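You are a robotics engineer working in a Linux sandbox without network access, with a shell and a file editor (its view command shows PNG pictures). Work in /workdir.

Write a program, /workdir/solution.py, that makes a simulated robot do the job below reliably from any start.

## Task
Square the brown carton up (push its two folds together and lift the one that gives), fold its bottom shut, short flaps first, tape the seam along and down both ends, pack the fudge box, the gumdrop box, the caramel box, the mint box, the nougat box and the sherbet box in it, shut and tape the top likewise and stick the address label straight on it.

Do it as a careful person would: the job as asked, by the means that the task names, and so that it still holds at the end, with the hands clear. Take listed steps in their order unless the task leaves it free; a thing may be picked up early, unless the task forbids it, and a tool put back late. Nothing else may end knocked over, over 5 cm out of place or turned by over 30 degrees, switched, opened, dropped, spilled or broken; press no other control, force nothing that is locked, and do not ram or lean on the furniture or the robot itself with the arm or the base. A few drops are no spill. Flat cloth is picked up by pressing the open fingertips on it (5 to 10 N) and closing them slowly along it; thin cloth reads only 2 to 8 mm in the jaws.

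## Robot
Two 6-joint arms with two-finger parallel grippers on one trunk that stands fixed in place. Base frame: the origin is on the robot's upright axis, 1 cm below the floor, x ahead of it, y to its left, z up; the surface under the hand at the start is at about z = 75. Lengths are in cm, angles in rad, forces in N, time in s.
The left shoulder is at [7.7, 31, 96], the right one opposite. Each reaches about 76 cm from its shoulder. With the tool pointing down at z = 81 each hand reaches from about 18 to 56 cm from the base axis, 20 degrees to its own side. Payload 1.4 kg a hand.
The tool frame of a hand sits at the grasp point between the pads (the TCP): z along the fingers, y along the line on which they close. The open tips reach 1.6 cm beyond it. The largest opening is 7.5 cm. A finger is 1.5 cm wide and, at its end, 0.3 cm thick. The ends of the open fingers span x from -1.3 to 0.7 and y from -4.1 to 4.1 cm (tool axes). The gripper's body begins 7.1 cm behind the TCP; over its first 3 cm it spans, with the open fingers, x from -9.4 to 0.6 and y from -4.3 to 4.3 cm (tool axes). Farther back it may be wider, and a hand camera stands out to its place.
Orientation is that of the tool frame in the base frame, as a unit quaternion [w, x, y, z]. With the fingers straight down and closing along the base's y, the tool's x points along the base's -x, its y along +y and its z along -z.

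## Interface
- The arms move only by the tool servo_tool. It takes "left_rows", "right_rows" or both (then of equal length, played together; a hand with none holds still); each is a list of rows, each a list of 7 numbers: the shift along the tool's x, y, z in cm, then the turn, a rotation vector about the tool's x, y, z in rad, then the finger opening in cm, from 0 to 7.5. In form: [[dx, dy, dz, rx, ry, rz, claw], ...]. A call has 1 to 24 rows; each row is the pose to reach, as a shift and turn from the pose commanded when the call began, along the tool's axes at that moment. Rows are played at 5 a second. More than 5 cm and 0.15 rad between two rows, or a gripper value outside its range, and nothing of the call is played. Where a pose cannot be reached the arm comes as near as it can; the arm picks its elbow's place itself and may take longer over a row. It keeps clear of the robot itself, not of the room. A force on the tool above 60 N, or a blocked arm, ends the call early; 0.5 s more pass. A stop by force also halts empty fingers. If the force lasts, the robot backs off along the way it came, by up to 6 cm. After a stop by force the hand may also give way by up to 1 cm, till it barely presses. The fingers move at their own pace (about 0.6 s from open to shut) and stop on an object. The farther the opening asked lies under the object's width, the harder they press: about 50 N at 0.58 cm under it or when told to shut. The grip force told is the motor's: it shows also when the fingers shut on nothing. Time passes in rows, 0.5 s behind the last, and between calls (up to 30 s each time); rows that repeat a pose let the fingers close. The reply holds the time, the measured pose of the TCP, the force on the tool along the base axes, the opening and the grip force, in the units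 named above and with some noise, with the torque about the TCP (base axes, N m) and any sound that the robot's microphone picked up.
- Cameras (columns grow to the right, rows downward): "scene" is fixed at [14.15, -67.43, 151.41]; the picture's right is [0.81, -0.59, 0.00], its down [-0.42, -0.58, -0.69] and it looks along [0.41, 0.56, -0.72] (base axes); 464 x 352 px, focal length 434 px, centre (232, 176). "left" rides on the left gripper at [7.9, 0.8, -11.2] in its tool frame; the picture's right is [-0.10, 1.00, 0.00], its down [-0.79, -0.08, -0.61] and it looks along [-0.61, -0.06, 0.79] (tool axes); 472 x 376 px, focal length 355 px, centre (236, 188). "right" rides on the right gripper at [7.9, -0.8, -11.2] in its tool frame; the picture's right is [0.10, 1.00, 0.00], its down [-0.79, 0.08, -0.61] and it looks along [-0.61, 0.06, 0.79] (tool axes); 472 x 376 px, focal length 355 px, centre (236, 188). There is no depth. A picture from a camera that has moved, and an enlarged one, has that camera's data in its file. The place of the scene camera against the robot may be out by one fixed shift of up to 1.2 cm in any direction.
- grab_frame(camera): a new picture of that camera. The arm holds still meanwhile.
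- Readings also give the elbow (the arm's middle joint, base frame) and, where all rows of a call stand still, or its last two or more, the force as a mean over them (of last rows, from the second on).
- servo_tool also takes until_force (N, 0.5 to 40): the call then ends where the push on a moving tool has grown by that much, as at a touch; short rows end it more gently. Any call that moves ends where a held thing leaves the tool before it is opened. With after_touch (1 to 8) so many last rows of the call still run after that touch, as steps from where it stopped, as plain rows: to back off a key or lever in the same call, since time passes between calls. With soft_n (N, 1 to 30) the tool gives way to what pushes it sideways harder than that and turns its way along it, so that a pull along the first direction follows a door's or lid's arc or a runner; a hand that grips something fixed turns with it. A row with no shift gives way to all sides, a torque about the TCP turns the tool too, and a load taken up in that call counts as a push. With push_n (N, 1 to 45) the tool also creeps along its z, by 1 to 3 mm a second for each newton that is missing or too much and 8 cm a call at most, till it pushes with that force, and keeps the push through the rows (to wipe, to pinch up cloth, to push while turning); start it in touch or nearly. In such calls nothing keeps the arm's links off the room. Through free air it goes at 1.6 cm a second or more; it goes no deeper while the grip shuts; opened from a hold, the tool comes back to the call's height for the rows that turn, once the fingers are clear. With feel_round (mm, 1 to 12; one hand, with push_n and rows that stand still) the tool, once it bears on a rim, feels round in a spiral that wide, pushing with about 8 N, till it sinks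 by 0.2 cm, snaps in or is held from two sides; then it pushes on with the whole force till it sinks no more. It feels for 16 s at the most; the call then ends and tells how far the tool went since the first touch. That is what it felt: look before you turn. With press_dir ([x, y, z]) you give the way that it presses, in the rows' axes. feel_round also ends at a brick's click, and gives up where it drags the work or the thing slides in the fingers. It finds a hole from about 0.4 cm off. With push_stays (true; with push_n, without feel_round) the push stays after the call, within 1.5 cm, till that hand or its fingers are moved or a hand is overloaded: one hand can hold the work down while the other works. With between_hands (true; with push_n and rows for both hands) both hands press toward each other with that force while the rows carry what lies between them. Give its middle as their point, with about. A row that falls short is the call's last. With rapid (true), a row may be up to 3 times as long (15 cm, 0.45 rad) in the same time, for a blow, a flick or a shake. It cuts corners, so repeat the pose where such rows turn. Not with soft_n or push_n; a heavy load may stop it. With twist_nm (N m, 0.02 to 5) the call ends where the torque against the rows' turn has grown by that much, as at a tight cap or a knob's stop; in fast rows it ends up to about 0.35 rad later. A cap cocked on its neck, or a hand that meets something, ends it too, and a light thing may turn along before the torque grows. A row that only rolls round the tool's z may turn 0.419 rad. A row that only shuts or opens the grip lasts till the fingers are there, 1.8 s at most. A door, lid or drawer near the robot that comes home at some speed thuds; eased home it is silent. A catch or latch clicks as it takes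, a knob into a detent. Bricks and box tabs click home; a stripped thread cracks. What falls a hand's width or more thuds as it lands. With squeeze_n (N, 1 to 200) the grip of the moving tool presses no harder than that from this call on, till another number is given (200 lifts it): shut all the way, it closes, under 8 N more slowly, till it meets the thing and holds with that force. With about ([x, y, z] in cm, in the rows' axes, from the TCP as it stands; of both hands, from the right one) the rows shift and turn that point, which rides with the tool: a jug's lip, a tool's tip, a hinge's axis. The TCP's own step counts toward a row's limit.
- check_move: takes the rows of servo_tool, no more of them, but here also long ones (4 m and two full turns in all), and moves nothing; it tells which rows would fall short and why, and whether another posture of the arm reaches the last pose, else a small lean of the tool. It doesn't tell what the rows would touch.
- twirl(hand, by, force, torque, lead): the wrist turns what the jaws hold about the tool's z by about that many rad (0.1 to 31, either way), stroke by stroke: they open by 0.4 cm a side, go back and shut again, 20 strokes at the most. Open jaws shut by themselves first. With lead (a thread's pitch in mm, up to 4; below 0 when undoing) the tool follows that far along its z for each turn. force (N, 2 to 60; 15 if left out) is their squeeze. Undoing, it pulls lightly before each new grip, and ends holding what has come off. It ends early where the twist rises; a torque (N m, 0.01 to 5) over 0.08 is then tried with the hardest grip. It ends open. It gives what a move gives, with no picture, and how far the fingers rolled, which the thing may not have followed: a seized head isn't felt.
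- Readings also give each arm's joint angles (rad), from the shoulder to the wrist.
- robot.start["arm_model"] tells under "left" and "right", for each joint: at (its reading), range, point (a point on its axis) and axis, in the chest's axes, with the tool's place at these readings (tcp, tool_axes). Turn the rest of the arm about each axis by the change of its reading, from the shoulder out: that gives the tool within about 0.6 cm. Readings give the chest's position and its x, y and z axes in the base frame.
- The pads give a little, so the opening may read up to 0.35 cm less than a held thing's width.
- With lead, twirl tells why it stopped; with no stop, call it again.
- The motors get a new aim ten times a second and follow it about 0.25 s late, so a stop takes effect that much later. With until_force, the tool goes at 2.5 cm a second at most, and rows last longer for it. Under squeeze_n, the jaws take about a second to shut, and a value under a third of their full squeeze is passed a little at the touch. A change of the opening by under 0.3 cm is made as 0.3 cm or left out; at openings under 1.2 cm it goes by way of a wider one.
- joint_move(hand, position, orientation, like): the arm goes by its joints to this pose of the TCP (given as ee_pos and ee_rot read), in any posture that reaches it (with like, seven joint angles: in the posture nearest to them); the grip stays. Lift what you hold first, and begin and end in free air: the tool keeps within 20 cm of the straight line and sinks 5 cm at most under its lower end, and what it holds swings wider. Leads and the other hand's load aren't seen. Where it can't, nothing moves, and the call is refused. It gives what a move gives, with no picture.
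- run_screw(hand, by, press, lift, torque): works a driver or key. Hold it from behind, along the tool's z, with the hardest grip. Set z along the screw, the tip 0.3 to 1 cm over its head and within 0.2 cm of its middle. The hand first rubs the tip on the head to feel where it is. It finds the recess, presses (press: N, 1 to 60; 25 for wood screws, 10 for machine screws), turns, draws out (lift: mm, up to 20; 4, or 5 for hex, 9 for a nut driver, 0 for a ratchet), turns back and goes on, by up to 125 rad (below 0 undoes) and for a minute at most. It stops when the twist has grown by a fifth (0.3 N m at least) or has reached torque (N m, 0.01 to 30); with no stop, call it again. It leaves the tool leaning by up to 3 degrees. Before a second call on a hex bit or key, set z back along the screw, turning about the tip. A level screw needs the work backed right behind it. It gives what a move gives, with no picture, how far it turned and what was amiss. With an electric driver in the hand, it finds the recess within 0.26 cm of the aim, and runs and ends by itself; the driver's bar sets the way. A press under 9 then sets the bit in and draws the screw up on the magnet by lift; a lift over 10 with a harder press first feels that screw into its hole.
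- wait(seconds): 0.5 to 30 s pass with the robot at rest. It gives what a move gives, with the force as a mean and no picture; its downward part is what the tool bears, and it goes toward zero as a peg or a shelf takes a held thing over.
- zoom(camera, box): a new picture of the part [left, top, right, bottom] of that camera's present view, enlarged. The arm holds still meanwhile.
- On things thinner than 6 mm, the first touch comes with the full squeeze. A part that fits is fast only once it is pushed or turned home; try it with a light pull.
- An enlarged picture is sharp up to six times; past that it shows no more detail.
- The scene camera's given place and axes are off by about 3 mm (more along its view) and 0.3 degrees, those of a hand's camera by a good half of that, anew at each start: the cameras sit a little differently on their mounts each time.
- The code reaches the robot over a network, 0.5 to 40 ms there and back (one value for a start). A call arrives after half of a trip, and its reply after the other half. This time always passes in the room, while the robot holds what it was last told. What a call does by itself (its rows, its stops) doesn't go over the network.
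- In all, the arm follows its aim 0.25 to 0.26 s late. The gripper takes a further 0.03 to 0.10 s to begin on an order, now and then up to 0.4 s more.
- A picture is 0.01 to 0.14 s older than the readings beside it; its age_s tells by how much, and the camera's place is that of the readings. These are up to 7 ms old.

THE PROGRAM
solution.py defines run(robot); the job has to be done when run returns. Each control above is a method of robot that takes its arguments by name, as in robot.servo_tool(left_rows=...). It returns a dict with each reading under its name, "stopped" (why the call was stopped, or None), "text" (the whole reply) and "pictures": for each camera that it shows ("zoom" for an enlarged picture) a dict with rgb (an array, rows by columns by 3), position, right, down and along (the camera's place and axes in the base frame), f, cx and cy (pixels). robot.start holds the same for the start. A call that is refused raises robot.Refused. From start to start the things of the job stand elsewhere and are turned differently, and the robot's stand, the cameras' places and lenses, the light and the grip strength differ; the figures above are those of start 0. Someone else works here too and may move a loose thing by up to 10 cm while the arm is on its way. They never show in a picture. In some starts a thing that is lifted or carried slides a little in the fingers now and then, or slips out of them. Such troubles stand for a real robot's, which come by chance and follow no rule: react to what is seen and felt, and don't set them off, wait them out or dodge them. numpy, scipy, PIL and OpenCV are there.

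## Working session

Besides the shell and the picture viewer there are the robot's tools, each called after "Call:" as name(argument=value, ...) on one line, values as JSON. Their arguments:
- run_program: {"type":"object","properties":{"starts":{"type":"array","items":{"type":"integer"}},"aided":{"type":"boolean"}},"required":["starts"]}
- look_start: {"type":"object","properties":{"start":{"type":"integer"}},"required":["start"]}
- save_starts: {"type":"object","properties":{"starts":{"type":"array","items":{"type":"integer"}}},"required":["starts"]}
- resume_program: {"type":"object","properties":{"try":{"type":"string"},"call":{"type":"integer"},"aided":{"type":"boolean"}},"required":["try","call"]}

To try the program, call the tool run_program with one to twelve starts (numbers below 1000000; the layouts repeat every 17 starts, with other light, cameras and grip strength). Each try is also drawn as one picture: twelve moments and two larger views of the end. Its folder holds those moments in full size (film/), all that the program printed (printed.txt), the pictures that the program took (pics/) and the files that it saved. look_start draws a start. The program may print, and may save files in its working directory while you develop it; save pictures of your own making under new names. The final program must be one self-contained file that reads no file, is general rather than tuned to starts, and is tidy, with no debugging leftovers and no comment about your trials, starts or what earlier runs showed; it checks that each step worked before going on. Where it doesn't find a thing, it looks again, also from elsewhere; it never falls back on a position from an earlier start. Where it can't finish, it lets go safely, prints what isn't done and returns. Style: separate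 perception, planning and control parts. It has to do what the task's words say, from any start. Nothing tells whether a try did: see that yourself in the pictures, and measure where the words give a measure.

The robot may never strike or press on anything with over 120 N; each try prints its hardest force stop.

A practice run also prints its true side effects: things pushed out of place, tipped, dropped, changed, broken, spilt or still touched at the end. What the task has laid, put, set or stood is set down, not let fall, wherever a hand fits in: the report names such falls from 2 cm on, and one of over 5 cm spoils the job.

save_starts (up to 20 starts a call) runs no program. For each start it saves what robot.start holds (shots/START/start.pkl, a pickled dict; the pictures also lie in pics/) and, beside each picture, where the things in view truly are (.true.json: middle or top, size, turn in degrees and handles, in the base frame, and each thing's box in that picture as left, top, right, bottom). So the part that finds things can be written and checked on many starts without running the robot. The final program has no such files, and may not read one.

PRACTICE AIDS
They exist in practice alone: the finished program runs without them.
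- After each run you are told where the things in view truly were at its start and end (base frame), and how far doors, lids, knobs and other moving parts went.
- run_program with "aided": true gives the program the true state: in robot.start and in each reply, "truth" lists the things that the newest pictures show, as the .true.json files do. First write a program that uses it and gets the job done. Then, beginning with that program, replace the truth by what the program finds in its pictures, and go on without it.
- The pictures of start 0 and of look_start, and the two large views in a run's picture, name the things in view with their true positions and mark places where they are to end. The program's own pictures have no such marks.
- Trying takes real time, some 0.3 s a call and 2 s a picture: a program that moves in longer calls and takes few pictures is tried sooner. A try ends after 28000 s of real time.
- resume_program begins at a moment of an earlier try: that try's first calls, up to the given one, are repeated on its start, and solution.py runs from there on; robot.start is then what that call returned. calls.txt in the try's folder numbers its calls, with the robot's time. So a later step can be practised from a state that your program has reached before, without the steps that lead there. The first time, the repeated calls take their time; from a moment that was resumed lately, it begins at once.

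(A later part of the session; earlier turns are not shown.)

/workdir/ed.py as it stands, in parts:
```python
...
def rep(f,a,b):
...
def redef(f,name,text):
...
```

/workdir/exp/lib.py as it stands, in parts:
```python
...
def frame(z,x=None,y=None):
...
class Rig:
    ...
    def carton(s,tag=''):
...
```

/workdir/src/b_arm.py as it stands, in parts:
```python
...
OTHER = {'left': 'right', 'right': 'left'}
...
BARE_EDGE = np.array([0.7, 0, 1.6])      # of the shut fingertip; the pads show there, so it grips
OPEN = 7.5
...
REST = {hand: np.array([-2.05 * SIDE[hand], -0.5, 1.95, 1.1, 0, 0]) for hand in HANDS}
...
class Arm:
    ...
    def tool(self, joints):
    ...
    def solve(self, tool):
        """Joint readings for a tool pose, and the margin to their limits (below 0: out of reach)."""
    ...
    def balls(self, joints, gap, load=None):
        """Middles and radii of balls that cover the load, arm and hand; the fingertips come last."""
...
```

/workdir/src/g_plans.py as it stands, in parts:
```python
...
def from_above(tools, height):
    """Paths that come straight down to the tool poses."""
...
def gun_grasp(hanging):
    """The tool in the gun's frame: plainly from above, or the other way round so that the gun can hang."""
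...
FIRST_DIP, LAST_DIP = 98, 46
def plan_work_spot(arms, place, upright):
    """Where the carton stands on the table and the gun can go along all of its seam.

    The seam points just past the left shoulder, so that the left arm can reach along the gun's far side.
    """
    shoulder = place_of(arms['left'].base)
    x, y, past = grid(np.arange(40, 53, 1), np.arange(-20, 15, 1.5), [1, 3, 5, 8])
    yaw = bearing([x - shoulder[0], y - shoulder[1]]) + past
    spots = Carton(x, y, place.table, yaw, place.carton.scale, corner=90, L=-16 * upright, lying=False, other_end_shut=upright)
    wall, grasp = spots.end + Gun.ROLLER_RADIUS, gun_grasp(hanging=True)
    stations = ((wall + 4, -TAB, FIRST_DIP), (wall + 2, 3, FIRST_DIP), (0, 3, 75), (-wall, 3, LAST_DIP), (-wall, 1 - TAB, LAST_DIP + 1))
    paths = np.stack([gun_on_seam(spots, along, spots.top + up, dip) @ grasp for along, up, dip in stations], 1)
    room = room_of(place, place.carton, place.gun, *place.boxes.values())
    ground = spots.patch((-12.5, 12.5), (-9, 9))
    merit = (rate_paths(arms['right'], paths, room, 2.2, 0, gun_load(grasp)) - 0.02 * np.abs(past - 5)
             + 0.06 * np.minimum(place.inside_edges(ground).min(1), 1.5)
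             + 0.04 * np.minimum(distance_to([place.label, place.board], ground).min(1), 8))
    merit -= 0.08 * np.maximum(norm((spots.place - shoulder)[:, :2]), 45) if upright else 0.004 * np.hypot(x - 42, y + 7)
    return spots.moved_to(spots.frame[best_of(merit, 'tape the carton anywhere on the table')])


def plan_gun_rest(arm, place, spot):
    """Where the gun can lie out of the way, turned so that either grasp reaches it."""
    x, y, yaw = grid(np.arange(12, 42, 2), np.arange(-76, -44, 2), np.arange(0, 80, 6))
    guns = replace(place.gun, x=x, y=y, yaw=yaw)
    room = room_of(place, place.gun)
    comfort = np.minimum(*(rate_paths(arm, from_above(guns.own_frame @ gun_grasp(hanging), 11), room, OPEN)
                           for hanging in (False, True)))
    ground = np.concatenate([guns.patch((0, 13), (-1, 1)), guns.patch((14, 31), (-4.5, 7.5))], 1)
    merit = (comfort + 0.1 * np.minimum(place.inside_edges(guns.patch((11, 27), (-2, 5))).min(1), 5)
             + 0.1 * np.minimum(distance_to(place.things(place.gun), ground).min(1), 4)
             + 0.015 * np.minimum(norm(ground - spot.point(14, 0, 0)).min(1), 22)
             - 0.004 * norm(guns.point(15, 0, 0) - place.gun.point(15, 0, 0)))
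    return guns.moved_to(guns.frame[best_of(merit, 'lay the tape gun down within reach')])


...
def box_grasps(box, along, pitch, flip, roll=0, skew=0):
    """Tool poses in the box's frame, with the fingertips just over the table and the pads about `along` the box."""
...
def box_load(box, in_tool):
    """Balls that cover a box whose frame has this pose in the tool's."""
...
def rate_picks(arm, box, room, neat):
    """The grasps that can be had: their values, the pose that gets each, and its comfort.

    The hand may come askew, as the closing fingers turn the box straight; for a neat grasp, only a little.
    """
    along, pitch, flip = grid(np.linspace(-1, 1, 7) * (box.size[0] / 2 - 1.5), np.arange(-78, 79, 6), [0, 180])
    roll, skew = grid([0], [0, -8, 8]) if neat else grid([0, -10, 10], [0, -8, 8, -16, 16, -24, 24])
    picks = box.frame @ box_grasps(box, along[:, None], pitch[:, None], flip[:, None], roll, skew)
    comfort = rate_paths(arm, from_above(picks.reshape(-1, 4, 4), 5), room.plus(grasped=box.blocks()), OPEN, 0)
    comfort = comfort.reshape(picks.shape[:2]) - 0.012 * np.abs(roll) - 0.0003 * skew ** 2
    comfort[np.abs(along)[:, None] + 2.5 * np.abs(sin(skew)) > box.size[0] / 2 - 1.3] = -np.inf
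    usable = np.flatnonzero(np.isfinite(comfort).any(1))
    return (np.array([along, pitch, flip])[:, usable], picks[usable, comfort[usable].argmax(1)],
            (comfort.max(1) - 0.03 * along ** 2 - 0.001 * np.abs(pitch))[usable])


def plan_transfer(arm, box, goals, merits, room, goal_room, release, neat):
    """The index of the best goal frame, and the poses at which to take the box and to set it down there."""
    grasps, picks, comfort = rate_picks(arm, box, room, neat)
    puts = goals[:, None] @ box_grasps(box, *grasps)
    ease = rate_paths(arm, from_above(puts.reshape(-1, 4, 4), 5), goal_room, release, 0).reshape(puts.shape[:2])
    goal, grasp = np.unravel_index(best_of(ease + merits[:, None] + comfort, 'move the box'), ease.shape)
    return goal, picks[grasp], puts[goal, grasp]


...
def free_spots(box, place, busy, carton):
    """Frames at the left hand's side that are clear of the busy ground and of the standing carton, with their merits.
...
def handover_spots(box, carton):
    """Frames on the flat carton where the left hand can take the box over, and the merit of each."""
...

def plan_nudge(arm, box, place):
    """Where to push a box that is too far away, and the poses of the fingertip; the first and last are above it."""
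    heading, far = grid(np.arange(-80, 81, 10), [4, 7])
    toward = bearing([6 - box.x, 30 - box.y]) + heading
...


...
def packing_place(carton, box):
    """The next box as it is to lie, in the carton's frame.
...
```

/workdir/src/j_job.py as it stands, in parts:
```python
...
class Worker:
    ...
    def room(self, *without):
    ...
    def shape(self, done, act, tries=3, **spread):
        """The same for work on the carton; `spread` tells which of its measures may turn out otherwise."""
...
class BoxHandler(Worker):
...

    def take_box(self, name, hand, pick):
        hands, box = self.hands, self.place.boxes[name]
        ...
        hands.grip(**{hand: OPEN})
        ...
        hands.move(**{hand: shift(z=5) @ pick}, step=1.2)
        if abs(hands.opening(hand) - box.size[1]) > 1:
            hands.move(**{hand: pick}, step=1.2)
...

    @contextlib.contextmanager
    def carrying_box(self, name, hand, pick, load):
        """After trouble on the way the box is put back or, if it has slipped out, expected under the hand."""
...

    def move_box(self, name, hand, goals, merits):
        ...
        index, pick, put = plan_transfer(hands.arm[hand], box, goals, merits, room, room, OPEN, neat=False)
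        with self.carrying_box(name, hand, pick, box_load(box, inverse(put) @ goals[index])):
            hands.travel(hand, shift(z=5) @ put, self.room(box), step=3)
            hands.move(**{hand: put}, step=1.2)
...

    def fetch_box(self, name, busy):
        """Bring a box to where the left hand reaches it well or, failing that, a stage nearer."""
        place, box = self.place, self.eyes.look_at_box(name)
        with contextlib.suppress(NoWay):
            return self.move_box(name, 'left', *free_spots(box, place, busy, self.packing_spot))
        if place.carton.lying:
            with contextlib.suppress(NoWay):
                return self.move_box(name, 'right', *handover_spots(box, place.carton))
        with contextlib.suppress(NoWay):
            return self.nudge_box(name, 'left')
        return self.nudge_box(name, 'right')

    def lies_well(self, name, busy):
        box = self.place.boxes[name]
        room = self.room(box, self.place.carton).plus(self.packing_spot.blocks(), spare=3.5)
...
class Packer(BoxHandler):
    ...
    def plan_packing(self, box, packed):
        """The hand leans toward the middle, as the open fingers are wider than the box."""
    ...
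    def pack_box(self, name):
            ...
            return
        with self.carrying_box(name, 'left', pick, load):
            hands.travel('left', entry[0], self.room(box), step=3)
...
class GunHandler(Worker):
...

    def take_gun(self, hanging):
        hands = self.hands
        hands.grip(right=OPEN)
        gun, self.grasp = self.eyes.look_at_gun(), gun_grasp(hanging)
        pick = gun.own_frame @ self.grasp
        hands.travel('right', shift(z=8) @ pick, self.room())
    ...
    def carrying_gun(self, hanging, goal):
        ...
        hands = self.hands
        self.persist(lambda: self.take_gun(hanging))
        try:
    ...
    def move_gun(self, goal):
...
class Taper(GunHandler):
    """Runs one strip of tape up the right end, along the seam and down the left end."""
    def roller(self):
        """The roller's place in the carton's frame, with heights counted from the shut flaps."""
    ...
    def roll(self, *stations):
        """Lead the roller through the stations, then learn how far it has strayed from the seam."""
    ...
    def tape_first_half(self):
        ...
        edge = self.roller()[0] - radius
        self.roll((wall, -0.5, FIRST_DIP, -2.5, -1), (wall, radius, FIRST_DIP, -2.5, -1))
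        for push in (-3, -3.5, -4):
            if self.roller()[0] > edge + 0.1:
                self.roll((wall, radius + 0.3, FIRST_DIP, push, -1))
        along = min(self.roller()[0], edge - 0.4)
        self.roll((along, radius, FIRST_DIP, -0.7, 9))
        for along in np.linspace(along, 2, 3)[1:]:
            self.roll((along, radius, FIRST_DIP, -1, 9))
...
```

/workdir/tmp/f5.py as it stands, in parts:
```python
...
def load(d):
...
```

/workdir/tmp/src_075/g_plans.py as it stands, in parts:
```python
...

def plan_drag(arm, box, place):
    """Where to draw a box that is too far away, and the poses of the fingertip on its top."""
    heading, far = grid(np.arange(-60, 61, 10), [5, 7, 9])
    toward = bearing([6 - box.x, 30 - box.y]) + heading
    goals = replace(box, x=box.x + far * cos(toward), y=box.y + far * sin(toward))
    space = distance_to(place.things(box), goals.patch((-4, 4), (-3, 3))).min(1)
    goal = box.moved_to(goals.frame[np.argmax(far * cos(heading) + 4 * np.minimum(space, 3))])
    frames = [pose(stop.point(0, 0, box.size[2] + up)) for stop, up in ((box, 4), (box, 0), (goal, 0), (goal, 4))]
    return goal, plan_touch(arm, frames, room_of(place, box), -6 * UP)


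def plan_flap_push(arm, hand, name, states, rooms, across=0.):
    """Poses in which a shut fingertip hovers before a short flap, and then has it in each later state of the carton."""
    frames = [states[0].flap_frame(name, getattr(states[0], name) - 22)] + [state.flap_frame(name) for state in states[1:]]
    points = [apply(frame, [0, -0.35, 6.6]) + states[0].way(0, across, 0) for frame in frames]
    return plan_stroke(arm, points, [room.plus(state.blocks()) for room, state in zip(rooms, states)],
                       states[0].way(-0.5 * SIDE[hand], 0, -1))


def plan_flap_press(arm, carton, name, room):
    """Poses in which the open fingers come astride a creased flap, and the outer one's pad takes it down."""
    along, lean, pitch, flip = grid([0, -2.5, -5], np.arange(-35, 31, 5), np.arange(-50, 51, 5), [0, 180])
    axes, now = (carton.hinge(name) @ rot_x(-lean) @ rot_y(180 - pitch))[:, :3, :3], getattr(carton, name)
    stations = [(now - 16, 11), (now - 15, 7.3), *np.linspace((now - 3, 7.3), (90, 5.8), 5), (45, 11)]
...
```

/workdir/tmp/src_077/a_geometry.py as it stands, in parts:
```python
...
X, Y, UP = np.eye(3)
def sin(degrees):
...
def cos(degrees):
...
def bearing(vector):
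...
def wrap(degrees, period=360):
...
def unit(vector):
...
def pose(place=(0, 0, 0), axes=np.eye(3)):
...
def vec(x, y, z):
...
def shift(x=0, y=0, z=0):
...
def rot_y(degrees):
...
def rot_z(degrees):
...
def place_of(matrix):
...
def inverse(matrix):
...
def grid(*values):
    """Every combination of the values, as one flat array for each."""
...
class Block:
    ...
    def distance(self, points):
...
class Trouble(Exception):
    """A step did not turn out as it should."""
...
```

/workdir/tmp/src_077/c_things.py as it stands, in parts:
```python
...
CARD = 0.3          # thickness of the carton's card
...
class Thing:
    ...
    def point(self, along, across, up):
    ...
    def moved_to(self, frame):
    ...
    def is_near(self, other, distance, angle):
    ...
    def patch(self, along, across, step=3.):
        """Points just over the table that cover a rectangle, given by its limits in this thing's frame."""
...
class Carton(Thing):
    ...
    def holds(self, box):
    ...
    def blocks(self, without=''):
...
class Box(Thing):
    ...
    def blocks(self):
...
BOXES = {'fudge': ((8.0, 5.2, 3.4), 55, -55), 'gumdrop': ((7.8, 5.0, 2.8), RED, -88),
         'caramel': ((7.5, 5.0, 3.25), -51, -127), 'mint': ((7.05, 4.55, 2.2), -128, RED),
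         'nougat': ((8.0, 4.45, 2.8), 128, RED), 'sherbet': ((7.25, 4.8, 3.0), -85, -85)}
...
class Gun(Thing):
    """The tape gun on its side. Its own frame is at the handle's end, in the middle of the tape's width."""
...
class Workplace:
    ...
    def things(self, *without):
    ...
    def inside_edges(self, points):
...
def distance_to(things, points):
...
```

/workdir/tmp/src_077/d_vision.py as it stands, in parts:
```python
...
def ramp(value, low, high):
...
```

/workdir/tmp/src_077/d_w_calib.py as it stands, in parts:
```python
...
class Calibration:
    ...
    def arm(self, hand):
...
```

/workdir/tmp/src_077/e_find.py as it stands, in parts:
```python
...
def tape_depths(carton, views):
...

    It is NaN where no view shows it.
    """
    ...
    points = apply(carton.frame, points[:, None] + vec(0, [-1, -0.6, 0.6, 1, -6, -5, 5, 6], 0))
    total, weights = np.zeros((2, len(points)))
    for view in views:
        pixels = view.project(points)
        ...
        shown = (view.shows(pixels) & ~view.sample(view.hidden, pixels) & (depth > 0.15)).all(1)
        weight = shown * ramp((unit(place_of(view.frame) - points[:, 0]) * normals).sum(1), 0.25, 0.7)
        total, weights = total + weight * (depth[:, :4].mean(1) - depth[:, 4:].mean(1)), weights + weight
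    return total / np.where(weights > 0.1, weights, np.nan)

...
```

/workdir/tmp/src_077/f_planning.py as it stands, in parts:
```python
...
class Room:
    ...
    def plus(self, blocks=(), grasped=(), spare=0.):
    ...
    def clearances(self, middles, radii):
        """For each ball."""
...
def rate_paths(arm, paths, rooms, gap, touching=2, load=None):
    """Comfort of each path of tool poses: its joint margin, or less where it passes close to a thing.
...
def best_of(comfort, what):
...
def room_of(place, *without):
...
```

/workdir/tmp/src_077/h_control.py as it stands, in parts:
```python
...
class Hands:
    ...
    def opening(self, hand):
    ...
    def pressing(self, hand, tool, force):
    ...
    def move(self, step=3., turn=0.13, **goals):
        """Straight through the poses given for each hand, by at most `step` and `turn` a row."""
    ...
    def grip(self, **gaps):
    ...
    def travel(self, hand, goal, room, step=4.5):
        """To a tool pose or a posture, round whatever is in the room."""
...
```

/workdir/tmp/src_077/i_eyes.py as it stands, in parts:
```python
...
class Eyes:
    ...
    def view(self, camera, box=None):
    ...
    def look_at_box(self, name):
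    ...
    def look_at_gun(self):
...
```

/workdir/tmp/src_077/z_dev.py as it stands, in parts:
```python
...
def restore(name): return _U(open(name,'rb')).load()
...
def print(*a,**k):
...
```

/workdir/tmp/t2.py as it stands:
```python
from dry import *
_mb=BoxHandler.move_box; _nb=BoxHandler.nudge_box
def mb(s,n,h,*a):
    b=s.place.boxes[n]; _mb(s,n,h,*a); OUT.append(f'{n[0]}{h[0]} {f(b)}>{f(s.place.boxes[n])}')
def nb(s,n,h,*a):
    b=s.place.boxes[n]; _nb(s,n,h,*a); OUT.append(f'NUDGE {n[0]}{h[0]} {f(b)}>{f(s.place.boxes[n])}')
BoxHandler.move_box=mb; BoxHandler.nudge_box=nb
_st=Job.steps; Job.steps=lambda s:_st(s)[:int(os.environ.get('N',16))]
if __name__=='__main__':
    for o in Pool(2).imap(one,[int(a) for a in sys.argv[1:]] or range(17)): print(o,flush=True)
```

```bash
cd /workdir && export PYTHONPATH=$PYTHONPATH:. OMP_NUM_THREADS=1 OPENBLAS_NUM_THREADS=1; sed -n 175,210p src/i_eyes.py | head -24; cat > tmp/e1.py <<'E'
from ed import *
# gun
redef('g_','gun_grasp','''HANGING_GRASP = shift(10, 0, -0.8) @ rot_y(165) @ rot_z(180)      # the tool in the gun's frame, turned so that the gun can hang


def plan_gun_grasp(arm, room, *guns):
    """The plain grasp from above, pitched as little as reaches the gun at each of these places."""
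    pitches = np.arange(5, 51, 5)
    grasps = shift(10, 0, -0.8) @ rot_y(180 - pitches)
    comfort = np.min([rate_paths(arm, from_above(gun.own_frame @ grasps, 11), room, OPEN) for gun in guns], 0)
    return grasps[best_of(comfort - 0.008 * pitches, 'take hold of the tape gun')]
''')
rep('g_','''    wall, grasp = spots.end + Gun.ROLLER_RADIUS, gun_grasp(hanging=True)
''','''    wall, grasp = spots.end + Gun.ROLLER_RADIUS, HANGING_GRASP
''')
rep('g_','''from_above(guns.own_frame @ gun_grasp(hanging), 11), room, OPEN)
                           for hanging in (False, True)))''','''from_above(guns.own_frame @ grasp, 11), room, OPEN)
                           for grasp in (HANGING_GRASP, plan_gun_grasp(arm, room, place.gun))))''')
rep('j_','''    def take_gun(self, hanging):
        hands = self.hands
        hands.grip(right=OPEN)
        gun, self.grasp = self.eyes.look_at_gun(), gun_grasp(hanging)
''','''    def take_gun(self, hanging, goal):
        hands = self.hands
        hands.grip(right=OPEN)
        gun = self.eyes.look_at_gun()
        if hanging and not gun.is_near(goal, 3, 8):
            self.move_gun(goal)
            gun = self.eyes.look_at_gun()
        self.grasp = HANGING_GRASP if hanging else plan_gun_grasp(hands.arm['right'], self.room(gun), gun, goal)
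''')
rep('j_','self.take_gun(hanging))','self.take_gun(hanging, goal))')
# boxes
rep('g_','''    roll, skew = grid([0], [0, -8, 8]) if neat else grid([0, -10, 10], [0, -8, 8, -16, 16, -24, 24])''','''    roll, skew = grid([0], [0, -8, 8]) if neat else grid([0, -10, 10], [0, -8, 8, -16, 16])''')
rep('g_','''    grasps, picks, comfort = rate_picks(arm, box, room, neat)
''','''    grasps, picks, comfort = rate_picks(arm, box, room, neat)
    if not neat:
        comfort[comfort < -0.05] = -np.inf
''')
redef('g_','free_spots','''def free_spots(arm, box, place, busy, room):
    """Frames that are clear of the busy ground, and where the hand can take the box again in this room; with their merits.

    The outermost are best, as they leave space for more boxes.
    """
    x, y, turn = grid(np.arange(20, 66, 1.5), np.arange(14, 66, 1.5), np.arange(-90, 90, 22.5))
    boxes = replace(box, x=x, y=y, table=place.table, yaw=bearing([x - 6, y - 30]) + turn)
    space = distance_to(place.things(box), boxes.patch((-4, 4), (-4, 4), 4)).min(1)
    apart, inside, reach = cdist(boxes.place, busy).min(1) - 4.5, place.inside_edges(boxes.place), np.hypot(x - 6, y - 30)
    merit = (0.08 * np.minimum(space, 2) + 0.005 * np.minimum(apart, 22) + 0.03 * np.minimum(inside, 5)
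             - 0.015 * np.abs(reach - np.clip(reach, 27, 47)) - 0.4 * sin(turn) ** 2)
    free = np.flatnonzero((space > 0.7) & (apart > 0) & (inside > 3.5))
    picks = boxes.frame[free, None] @ box_grasps(box, 0, *grid(np.arange(-12, 49, 12), [0, 180]))
    comfort = rate_paths(arm, from_above(picks.reshape(-1, 4, 4), 5), room, OPEN, 0).reshape(picks.shape[:2]).max(1)
    free = free[comfort > 0.1]
    best = free[np.argsort(-merit[free])[:200:1 + (len(free) > 100)]]
    return np.concatenate([boxes.frame[best], boxes.frame[best] @ rot_z(180)]), np.tile(merit[best], 2)
''')
rep('g_','''def plan_nudge(arm, box, place):''','''def plan_drag(arm, box, place):
    """Where to draw a box that is far or lies crosswise, and the poses of the fingertip; the first and last are above it.

    The fingertip's bare edge grips near one end, so the box swings in behind it.
    """
    heading, far, end, side = grid(np.arange(-45, 46, 15), [5, 8], [-1, 1], [-1, 0, 1])
    toward = bearing([6 - box.x, 30 - box.y]) + heading
    first = box.point(end * (box.size[0] / 2 - 1.4), side * (box.size[1] / 2 - 1.3), box.size[2])
    last = first + far[:, None] * vec(cos(toward), sin(toward), 0)
    trail = 0.4 * wrap(box.yaw + 90 * (1 - end) - toward, 360)
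    x, y, _ = (last - (box.size[0] / 2 - 1.4) * vec(cos(toward + trail), sin(toward + trail), 0)).T
    goals = replace(box, x=x, y=y, yaw=toward + trail)
    space = distance_to(place.things(box), goals.patch((-4, 4), (-3.5, 3.5))).min(1)
    merit = far * cos(heading) + 4 * np.minimum(space, 2) - 0.1 * np.abs(heading + trail) - 0.05 * np.abs(trail) - 2 * np.abs(side)
    pitch, skew = grid(np.arange(25, 58, 4), [-10, 0, 10])
    axes = (rot_z(bearing(box.place - place_of(arm.base)) + skew) @ rot_y(180 - pitch))[:, None, :3, :3]
    paths = np.stack([pose(stop, axes) @ pose(-BARE_EDGE) for stop in (first + 3 * UP, first, last, last + 3 * UP)], 2).reshape(-1, 4, 4, 4)
    comfort = rate_paths(arm, paths, room_of(place, box), 0, 4).reshape(len(pitch), -1)
    best = best_of(20 * comfort + np.where(space > 0, merit, -np.inf), 'draw the box nearer')
    return box.moved_to(goals.frame[best % len(merit)]), paths[best]


def plan_nudge(arm, box, place):''')
redef('j_','nudge_box','''    def shove_box(self, name, hand, goal, tools, press=0.):
        """With the shut fingertip, which presses down from its second pose to its third."""
        hands, (hover, first, last, *away) = self.hands, tools
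        hands.travel(OTHER[hand], REST[OTHER[hand]], self.room())
        hands.grip(**{hand: 0})
        hands.travel(hand, hover, self.room())
        self.place.boxes[name] = goal
        hands.move(**{hand: [first, *hands.pressing(hand, np.array([first, last]), -press * UP), last, *away]}, step=0.8)
''')
redef('j_','fetch_box','''    def fetch_box(self, name, busy):
        """Bring a box to where the left hand reaches it well or, failing that, a stage nearer."""
        arms, place, box = self.hands.arm, self.place, self.eyes.look_at_box(name)
        with contextlib.suppress(NoWay):
            return self.move_box(name, 'left', *free_spots(arms['left'], box, place, busy, self.packing_room(box)))
        with contextlib.suppress(NoWay):
            return self.shove_box(name, 'left', *plan_drag(arms['left'], box, place), press=4)
        if place.carton.lying and box.table < place.table + CARD:
            with contextlib.suppress(NoWay):
                return self.move_box(name, 'right', *handover_spots(box, place.carton))
        with contextlib.suppress(NoWay):
            return self.shove_box(name, 'left', *plan_nudge(arms['left'], box, place))
        return self.shove_box(name, 'right', *plan_nudge(arms['right'], box, place))
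''')
redef('j_','lies_well','''    def packing_room(self, box):
        """The room in which the box will be picked up for packing."""
        return self.room(box, self.place.carton).plus(self.packing_spot.blocks(), spare=3.5)

    def lies_well(self, name, busy):
        box = self.place.boxes[name]
        (_, pitch, _), _, comfort = rate_picks(self.hands.arm['left'], box, self.packing_room(box), neat=False)
        return distance_to([box], busy).min() > 0 and box.table < self.place.table + CARD and (comfort[np.abs(pitch) < 50] > 0.05).any()
''')
rep('j_','''        if abs(hands.opening(hand) - box.size[1]) > 1:''','''        if not -1 < hands.opening(hand) - box.size[1] < (0.8 if neat else 1.6):''')
rep('j_','def take_box(self, name, hand, pick):','def take_box(self, name, hand, pick, neat):')
redef('j_','carrying_box','''    def carrying_box(self, name, hand, pick, load, neat):
        """After trouble on the way the box is put back or, if it has slipped out, expected under the hand."""
        hands, box = self.hands, self.place.boxes[name]
        self.take_box(name, hand, pick, neat)
        hands.load[hand] = load
        try:
            yield
        except Trouble:
            with contextlib.suppress(Trouble):
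                if hands.holds(hand):
                    hands.travel(hand, shift(z=5) @ pick, self.room(box), step=3)
                    hands.move(**{hand: pick}, step=1.2)
            x, y, _ = place_of(hands.tool(hand))
            self.place.boxes[name] = replace(box, x=x, y=y, table=self.place.table)
            raise
        finally:
            hands.load[hand] = None
''')
rep('j_','box_load(box, inverse(put) @ goals[index])):\n            hands.travel(hand','box_load(box, inverse(put) @ goals[index]), neat=False):\n            hands.travel(hand')
rep('j_',"self.carrying_box(name, 'left', pick, load):","self.carrying_box(name, 'left', pick, load, neat=True):")
# tape check
rep('e_','''    total, weights = np.zeros((2, len(points)))
''','''    depths = np.full(len(points), np.nan)
''')
rep('e_','''        weight = shown * ramp((unit(place_of(view.frame) - points[:, 0]) * normals).sum(1), 0.25, 0.7)
        total, weights = total + weight * (depth[:, :4].mean(1) - depth[:, 4:].mean(1)), weights + weight
    return total / np.where(weights > 0.1, weights, np.nan)''','''        shown &= (unit(place_of(view.frame) - points[:, 0]) * normals).sum(1) > 0.4
        depths = np.fmax(depths, np.where(shown, depth[:, :4].mean(1) - depth[:, 4:].mean(1), np.nan))
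    return depths''')
rep('e_','It is NaN where no view shows it.','Glare can wash it out, so the clearest view counts. It is NaN where no view shows it.')
rep('j_','''        self.roll((wall, -0.5, FIRST_DIP, -2.5, -1), (wall, radius, FIRST_DIP, -2.5, -1))
        for push in (-3, -3.5, -4):
            if self.roller()[0] > edge + 0.1:
                self.roll((wall, radius + 0.3, FIRST_DIP, push, -1))
''','''        self.roll((wall, -0.5, FIRST_DIP, -2.5, -1), (wall, radius, FIRST_DIP, -2.5, -1))
        for up, push in ((0.3, -3), (0.6, -3.3), (1, -3.6), (1.6, -4)):
            if self.roller()[0] > edge + 0.1:
                self.roll((wall, radius + up, FIRST_DIP, push, -1))
        if self.roller()[0] > edge + 0.3:
            raise Trouble('the roller does not get over the edge')
''')
E
python tmp/e1.py; ./show wrap grid pose; sed -i 's/BoxHandler.nudge_box/BoxHandler.shove_box/g; s/def nb(s,n,h,\*a):/def nb(s,n,h,*a,**k):/; s/_nb(s,n,h,\*a); OUT.append(f.NUDGE /_nb(s,n,h,*a,**k); OUT.append(("DRAG" if k else "NUDGE")+f'"'"' /' tmp/t2.py; cat tmp/t2.py | sed -n 5,6p; python tmp/t2.py 0 9 10 12 14 16
```

```text
    def look_at_label(self):
        label = self.place.label
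        self.place.label = self.look_for(label, lambda reach, views: find_label(label, reach, views), ('right', 'right'), 5)
        return self.place.label

    def look_at_laid_label(self, expected):
        middle, views = place_of(expected.face), [self.view('right')] if self.hands.pinching['right'] else []
        for _ in range(2):
            views += self.glance('left', middle, (19, 34), views, steepness=25)
            label = find_laid_label(expected, views + [self.close_up(middle, 26)])
            if label:
                return label
        raise Trouble('the label is not on the carton')

    def look_at_tape(self):
        """Whether tape shows wherever the seam's line can be seen."""
        carton = self.place.carton
        views = [self.close_up(carton.point(0, 0, carton.top - 3), 36)]
        for hand in HANDS:
            outward = carton.way(SIDE[hand], 0, 0)
            views += self.glance(hand, carton.point(SIDE[hand] * 8, 0, carton.top), (25, 42), steepness=15, side=outward + 0.7 * UP)
        depths = tape_depths(carton, views)
        print('   tape', np.round(depths * 100))
        return not (depths < 0.08).any()
# a_geometry.py
def wrap(degrees, period=360):
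    return (degrees + period / 2) % period - period / 2
# a_geometry.py
def grid(*values):
    """Every combination of the values, as one flat array for each."""
    return [axis.ravel() for axis in np.meshgrid(*values, indexing='ij')]
# a_geometry.py
def pose(place=(0, 0, 0), axes=np.eye(3)):
    place = np.asarray(place, float)
    matrix = np.zeros(np.broadcast_shapes(place.shape[:-1], axes.shape[:-2]) + (4, 4))
    matrix[..., :3, :3], matrix[..., :3, 3], matrix[..., 3, 3] = axes, place, 1
    return matrix
def nb(s,n,h,*a,**k):
    b=s.place.boxes[n]; _nb(s,n,h,*a,**k); OUT.append(("DRAG" if k else "NUDGE")+f' {n[0]}{h[0]} {f(b)}>{f(s.place.boxes[n])}')
0 (45,-17,-49) 9s real; fl (39,14,-94)>(47,48,24); ml (53,21,-47)>(53,41,13); cl (68,17,15)>(38,44,24); NUDGE nr (74,-3,-72)>(70,3,-72); DRAG nl (70,3,-72)>(64,5,147); nl (64,5,147)>(53,32,-178); ~the roller does not get over the edge
9 (46,-10,-42) 11s real; gl (40,22,87)>(48,44,18); fl (37,11,91)>(38,42,-159); cl (50,22,15)>(42,34,5); nl (51,12,-2)>(54,23,-8); DRAG ml (72,12,33)>(65,15,175); ml (65,15,175)>(30,34,-127); ~the roller does not get over the edge
10 (44,-12,-45) 10s real; gl (36,22,1)>(52,38,10); fl (37,8,-82)>(41,38,13); ml (59,8,17)>(42,28,-4); cl (63,17,75)>(59,30,1); nr (71,-17,-12)>(48,-4,-39); nl (48,-4,-39)>(62,40,77); ~the roller does not get over the edge
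12 (42,-6,-40) 14s real; nl (28,21,67)>(46,36,-171); fl (34,10,14)>(34,38,16); gl (49,22,-32)>(47,28,-3); sl (52,5,-91)>(36,29,-2); ml (61,10,37)>(58,35,6); cl (60,-8,-68)>(58,24,16); ~the roller does not get over the edge; gl (47,28,-3)>(47,28,-3); FAILED pack the gumdrop box Trouble('it did not work in several tries') until:42 < pack:232 < g:97 < <lambda>:747 < one:39
14 (45,-11,-43) 8s real; ml (40,26,-5)>(47,50,26); fl (54,23,-37)>(36,48,31); DRAG nl (69,15,-93)>(63,18,135); DRAG sl (73,3,-85)>(68,9,115); sl (68,9,115)>(52,42,-165); ~the roller does not get over the edge
16 (43,-6,-38) 12s real; fl (35,20,90)>(41,44,-158); ml (46,18,-27)>(40,34,6); cl (60,11,-15)>(54,44,16); DRAG sl (64,-6,72)>(60,-0,109); sl (60,-0,109)>(48,26,175); ~the roller does not get over the edge; gl (51,34,-20)>(41,44,22); gl (41,44,22)>(41,44,22); FAILED pack the gumdrop box Trouble('it did not work in several tries') until:42 < pack:232 < g:97 < <lambda>:747 < one:39
```

```bash
cd /workdir && export PYTHONPATH=$PYTHONPATH:. OMP_NUM_THREADS=1 OPENBLAS_NUM_THREADS=1; cat >> tmp/dry_more.py <<'E'
_ro=Taper.roller
def _roller(s):
    r=_ro(s)
    if r[2]<1 and r[0]>0: r[0]=max(r[0],13.5)
    return r
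Taper.roller=_roller
E
cat > tmp/p3.py <<'E'
from S import *
import S
for n in sys.argv[1:]:
    J=restore(f'tmp/dry/fail{n}.pkl'); P=J.place; name=[k for k in BOXES if k in P.boxes][0]; box=P.boxes[name]
    _pt=S.plan_transfer
    def pt(arm, box, goals, merits, room, goal_room, release, neat):
        g,p,c=rate_picks(arm,box,room,neat); print('picks',[(fl,g[1][g[2]==fl].min(initial=99),g[1][g[2]==fl].max(initial=-99)) for fl in (0,180)],c.max(initial=-9))
        G=np.array(grid(np.linspace(-1, 1, 7) * (box.size[0] / 2 - 1.5), np.arange(-78, 79, 6), [0, 180]))
        puts = goals[:, None] @ box_grasps(box, *G)
        e = rate_paths(arm, from_above(puts.reshape(-1, 4, 4), 5), goal_room, release, 0).reshape(puts.shape[:2]).max(0)
        print('puts',{p:round(e[(G[1]==p)&(G[2]==0)].max(),2) for p in np.unique(G[1][(G[2]==0)&np.isfinite(e)]).tolist()})
        return _pt(arm, box, goals, merits, room, goal_room, release, neat)
    S.plan_transfer=pt
    print(n,name,P.carton.place,P.carton.yaw,[(k[0],b.place[:2]) for k,b in P.boxes.items()])
    try: J.plan_packing(box,packing_place(P.carton,box))
    except Trouble as e: print(e)
    S.plan_transfer=_pt
E
python tmp/p3.py 12 16 | sed 's/np.float64//g'
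```

```text
12 gumdrop [43.   5.5 74.5] -28.494193292956275 [('n', array([45.5, 36.5])), ('s', array([36.5, 29. ])), ('c', array([57.5, 24.5])), ('m', array([57.5, 35. ])), ('g', array([47. , 27.5]))]
picks [(0, (-54.0), (18.0)), (180, (99.0), (-99.0))] 0.216883384737641
puts {}
there is no way to move the box
16 gumdrop [43.    8.5  74.29] -23.85379602045843 [('n', array([57.53, 23.93])), ('s', array([48.5, 26. ])), ('c', array([54.5, 44. ])), ('m', array([39.5, 33.5])), ('g', array([41., 44.]))]
picks [(0, (-54.0), (18.0)), (180, (99.0), (-99.0))] 0.21762088820188344
puts {}
there is no way to move the box
```

```bash
cd /workdir && export PYTHONPATH=$PYTHONPATH:. OMP_NUM_THREADS=1 OPENBLAS_NUM_THREADS=1; cat > tmp/p3.py <<'E'
from S import *
import S
for n in sys.argv[1:]:
    J=restore(f'tmp/dry/fail{n}.pkl'); P=J.place; name=[k for k in BOXES if k in P.boxes][0]; box=P.boxes[name]
    _pt=S.plan_transfer
    def pt(arm, box, goals, merits, room, goal_room, release, neat):
        G=np.array(grid(np.linspace(-1, 1, 7) * (box.size[0] / 2 - 1.5), np.arange(-78, 79, 6), [0]))
        puts = (goals[:, None] @ box_grasps(box, *G)).reshape(-1,4,4)
        q,m=arm.solve(from_above(puts,5)); ok=m.min(1)>0.02; B,r=arm.balls(q[ok],release); cl=goal_room.clearances(B,r)
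        for i in np.argsort(-cl.min((1,2)))[:3]:
            t=inverse(P.carton.frame)@puts[ok][i]; print(t[:3,3],'x',t[:3,0],'z',t[:3,2],m[ok][i])
            for j,b in enumerate(goal_room.blocks):
                d=b.distance(B[i])-r
                if d.min()<0: print('   block',j-len(goal_room.blocks),np.unravel_index(d.argmin(),d.shape),d.min().round(2))
        return _pt(arm, box, goals, merits, room, goal_room, release, neat)
    S.plan_transfer=pt
    print(n,name,box.size,P.carton.contents[0].size,P.carton.L)
    try: J.plan_packing(box,packing_place(P.carton,box))
    except Trouble as e: print(e)
    S.plan_transfer=_pt
E
python tmp/p3.py 12 16 | sed 's/np.int64//g'
```

```text
12 gumdrop [8.   5.13 2.87] [8.  5.2 3.4] -16.32
[-0.56 -2.95  3.51] x [-0.98 -0.03 -0.21] z [ 0.21 -0.12 -0.97] [0.77 0.93]
   block -18 ((1), (28)) -1.18
   block -17 ((1), (30)) -1.24
   block -8 ((1), (26)) -0.02
   block -6 ((0), (26)) -0.02
   block -1 ((1), (22)) -1.11
[-0.53 -2.95  3.5 ] x [-0.99 -0.01 -0.1 ] z [ 0.1  -0.12 -0.99] [0.59 0.74]
   block -18 ((1), (28)) -1.26
   block -17 ((1), (28)) -1.21
   block -8 ((1), (26)) -0.04
   block -6 ((0), (26)) -0.04
[-0.21 -2.95  3.51] x [-0.98 -0.03 -0.21] z [ 0.21 -0.12 -0.97] [0.76 0.91]
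   block -18 ((1), (30)) -1.29
   block -17 ((1), (28)) -1.1
   block -8 ((1), (26)) -0.02
   block -6 ((0), (26)) -0.02
   block -1 ((1), (22)) -0.78
there is no way to move the box
16 gumdrop [7.92 5.08 2.84] [8.02 5.21 3.41] -16.32
[ 0.13 -2.92  3.51] x [-0.98 -0.03 -0.21] z [ 0.21 -0.12 -0.97] [0.66 0.81]
   block -17 ((1), (30)) -1.21
   block -1 ((1), (22)) -0.46
[ 1.23 -2.88  3.4 ] x [-0.95 -0.04 -0.31] z [ 0.31 -0.12 -0.94] [0.82 0.97]
   block -17 ((1), (28)) -1.24
   block -3 ((1), (22)) -0.26
   block -1 ((1), (22)) -0.67
[ 1.68 -2.95  3.08] x [-0.99 -0.02 -0.16] z [ 0.16 -0.12 -0.98] [0.52 0.61]
   block -17 ((1), (28)) -1.25
   block -8 ((1), (26)) -0.01
   block -6 ((0), (26)) -0.01
   block -2 ((1), (10)) -0.6
there is no way to move the box
```

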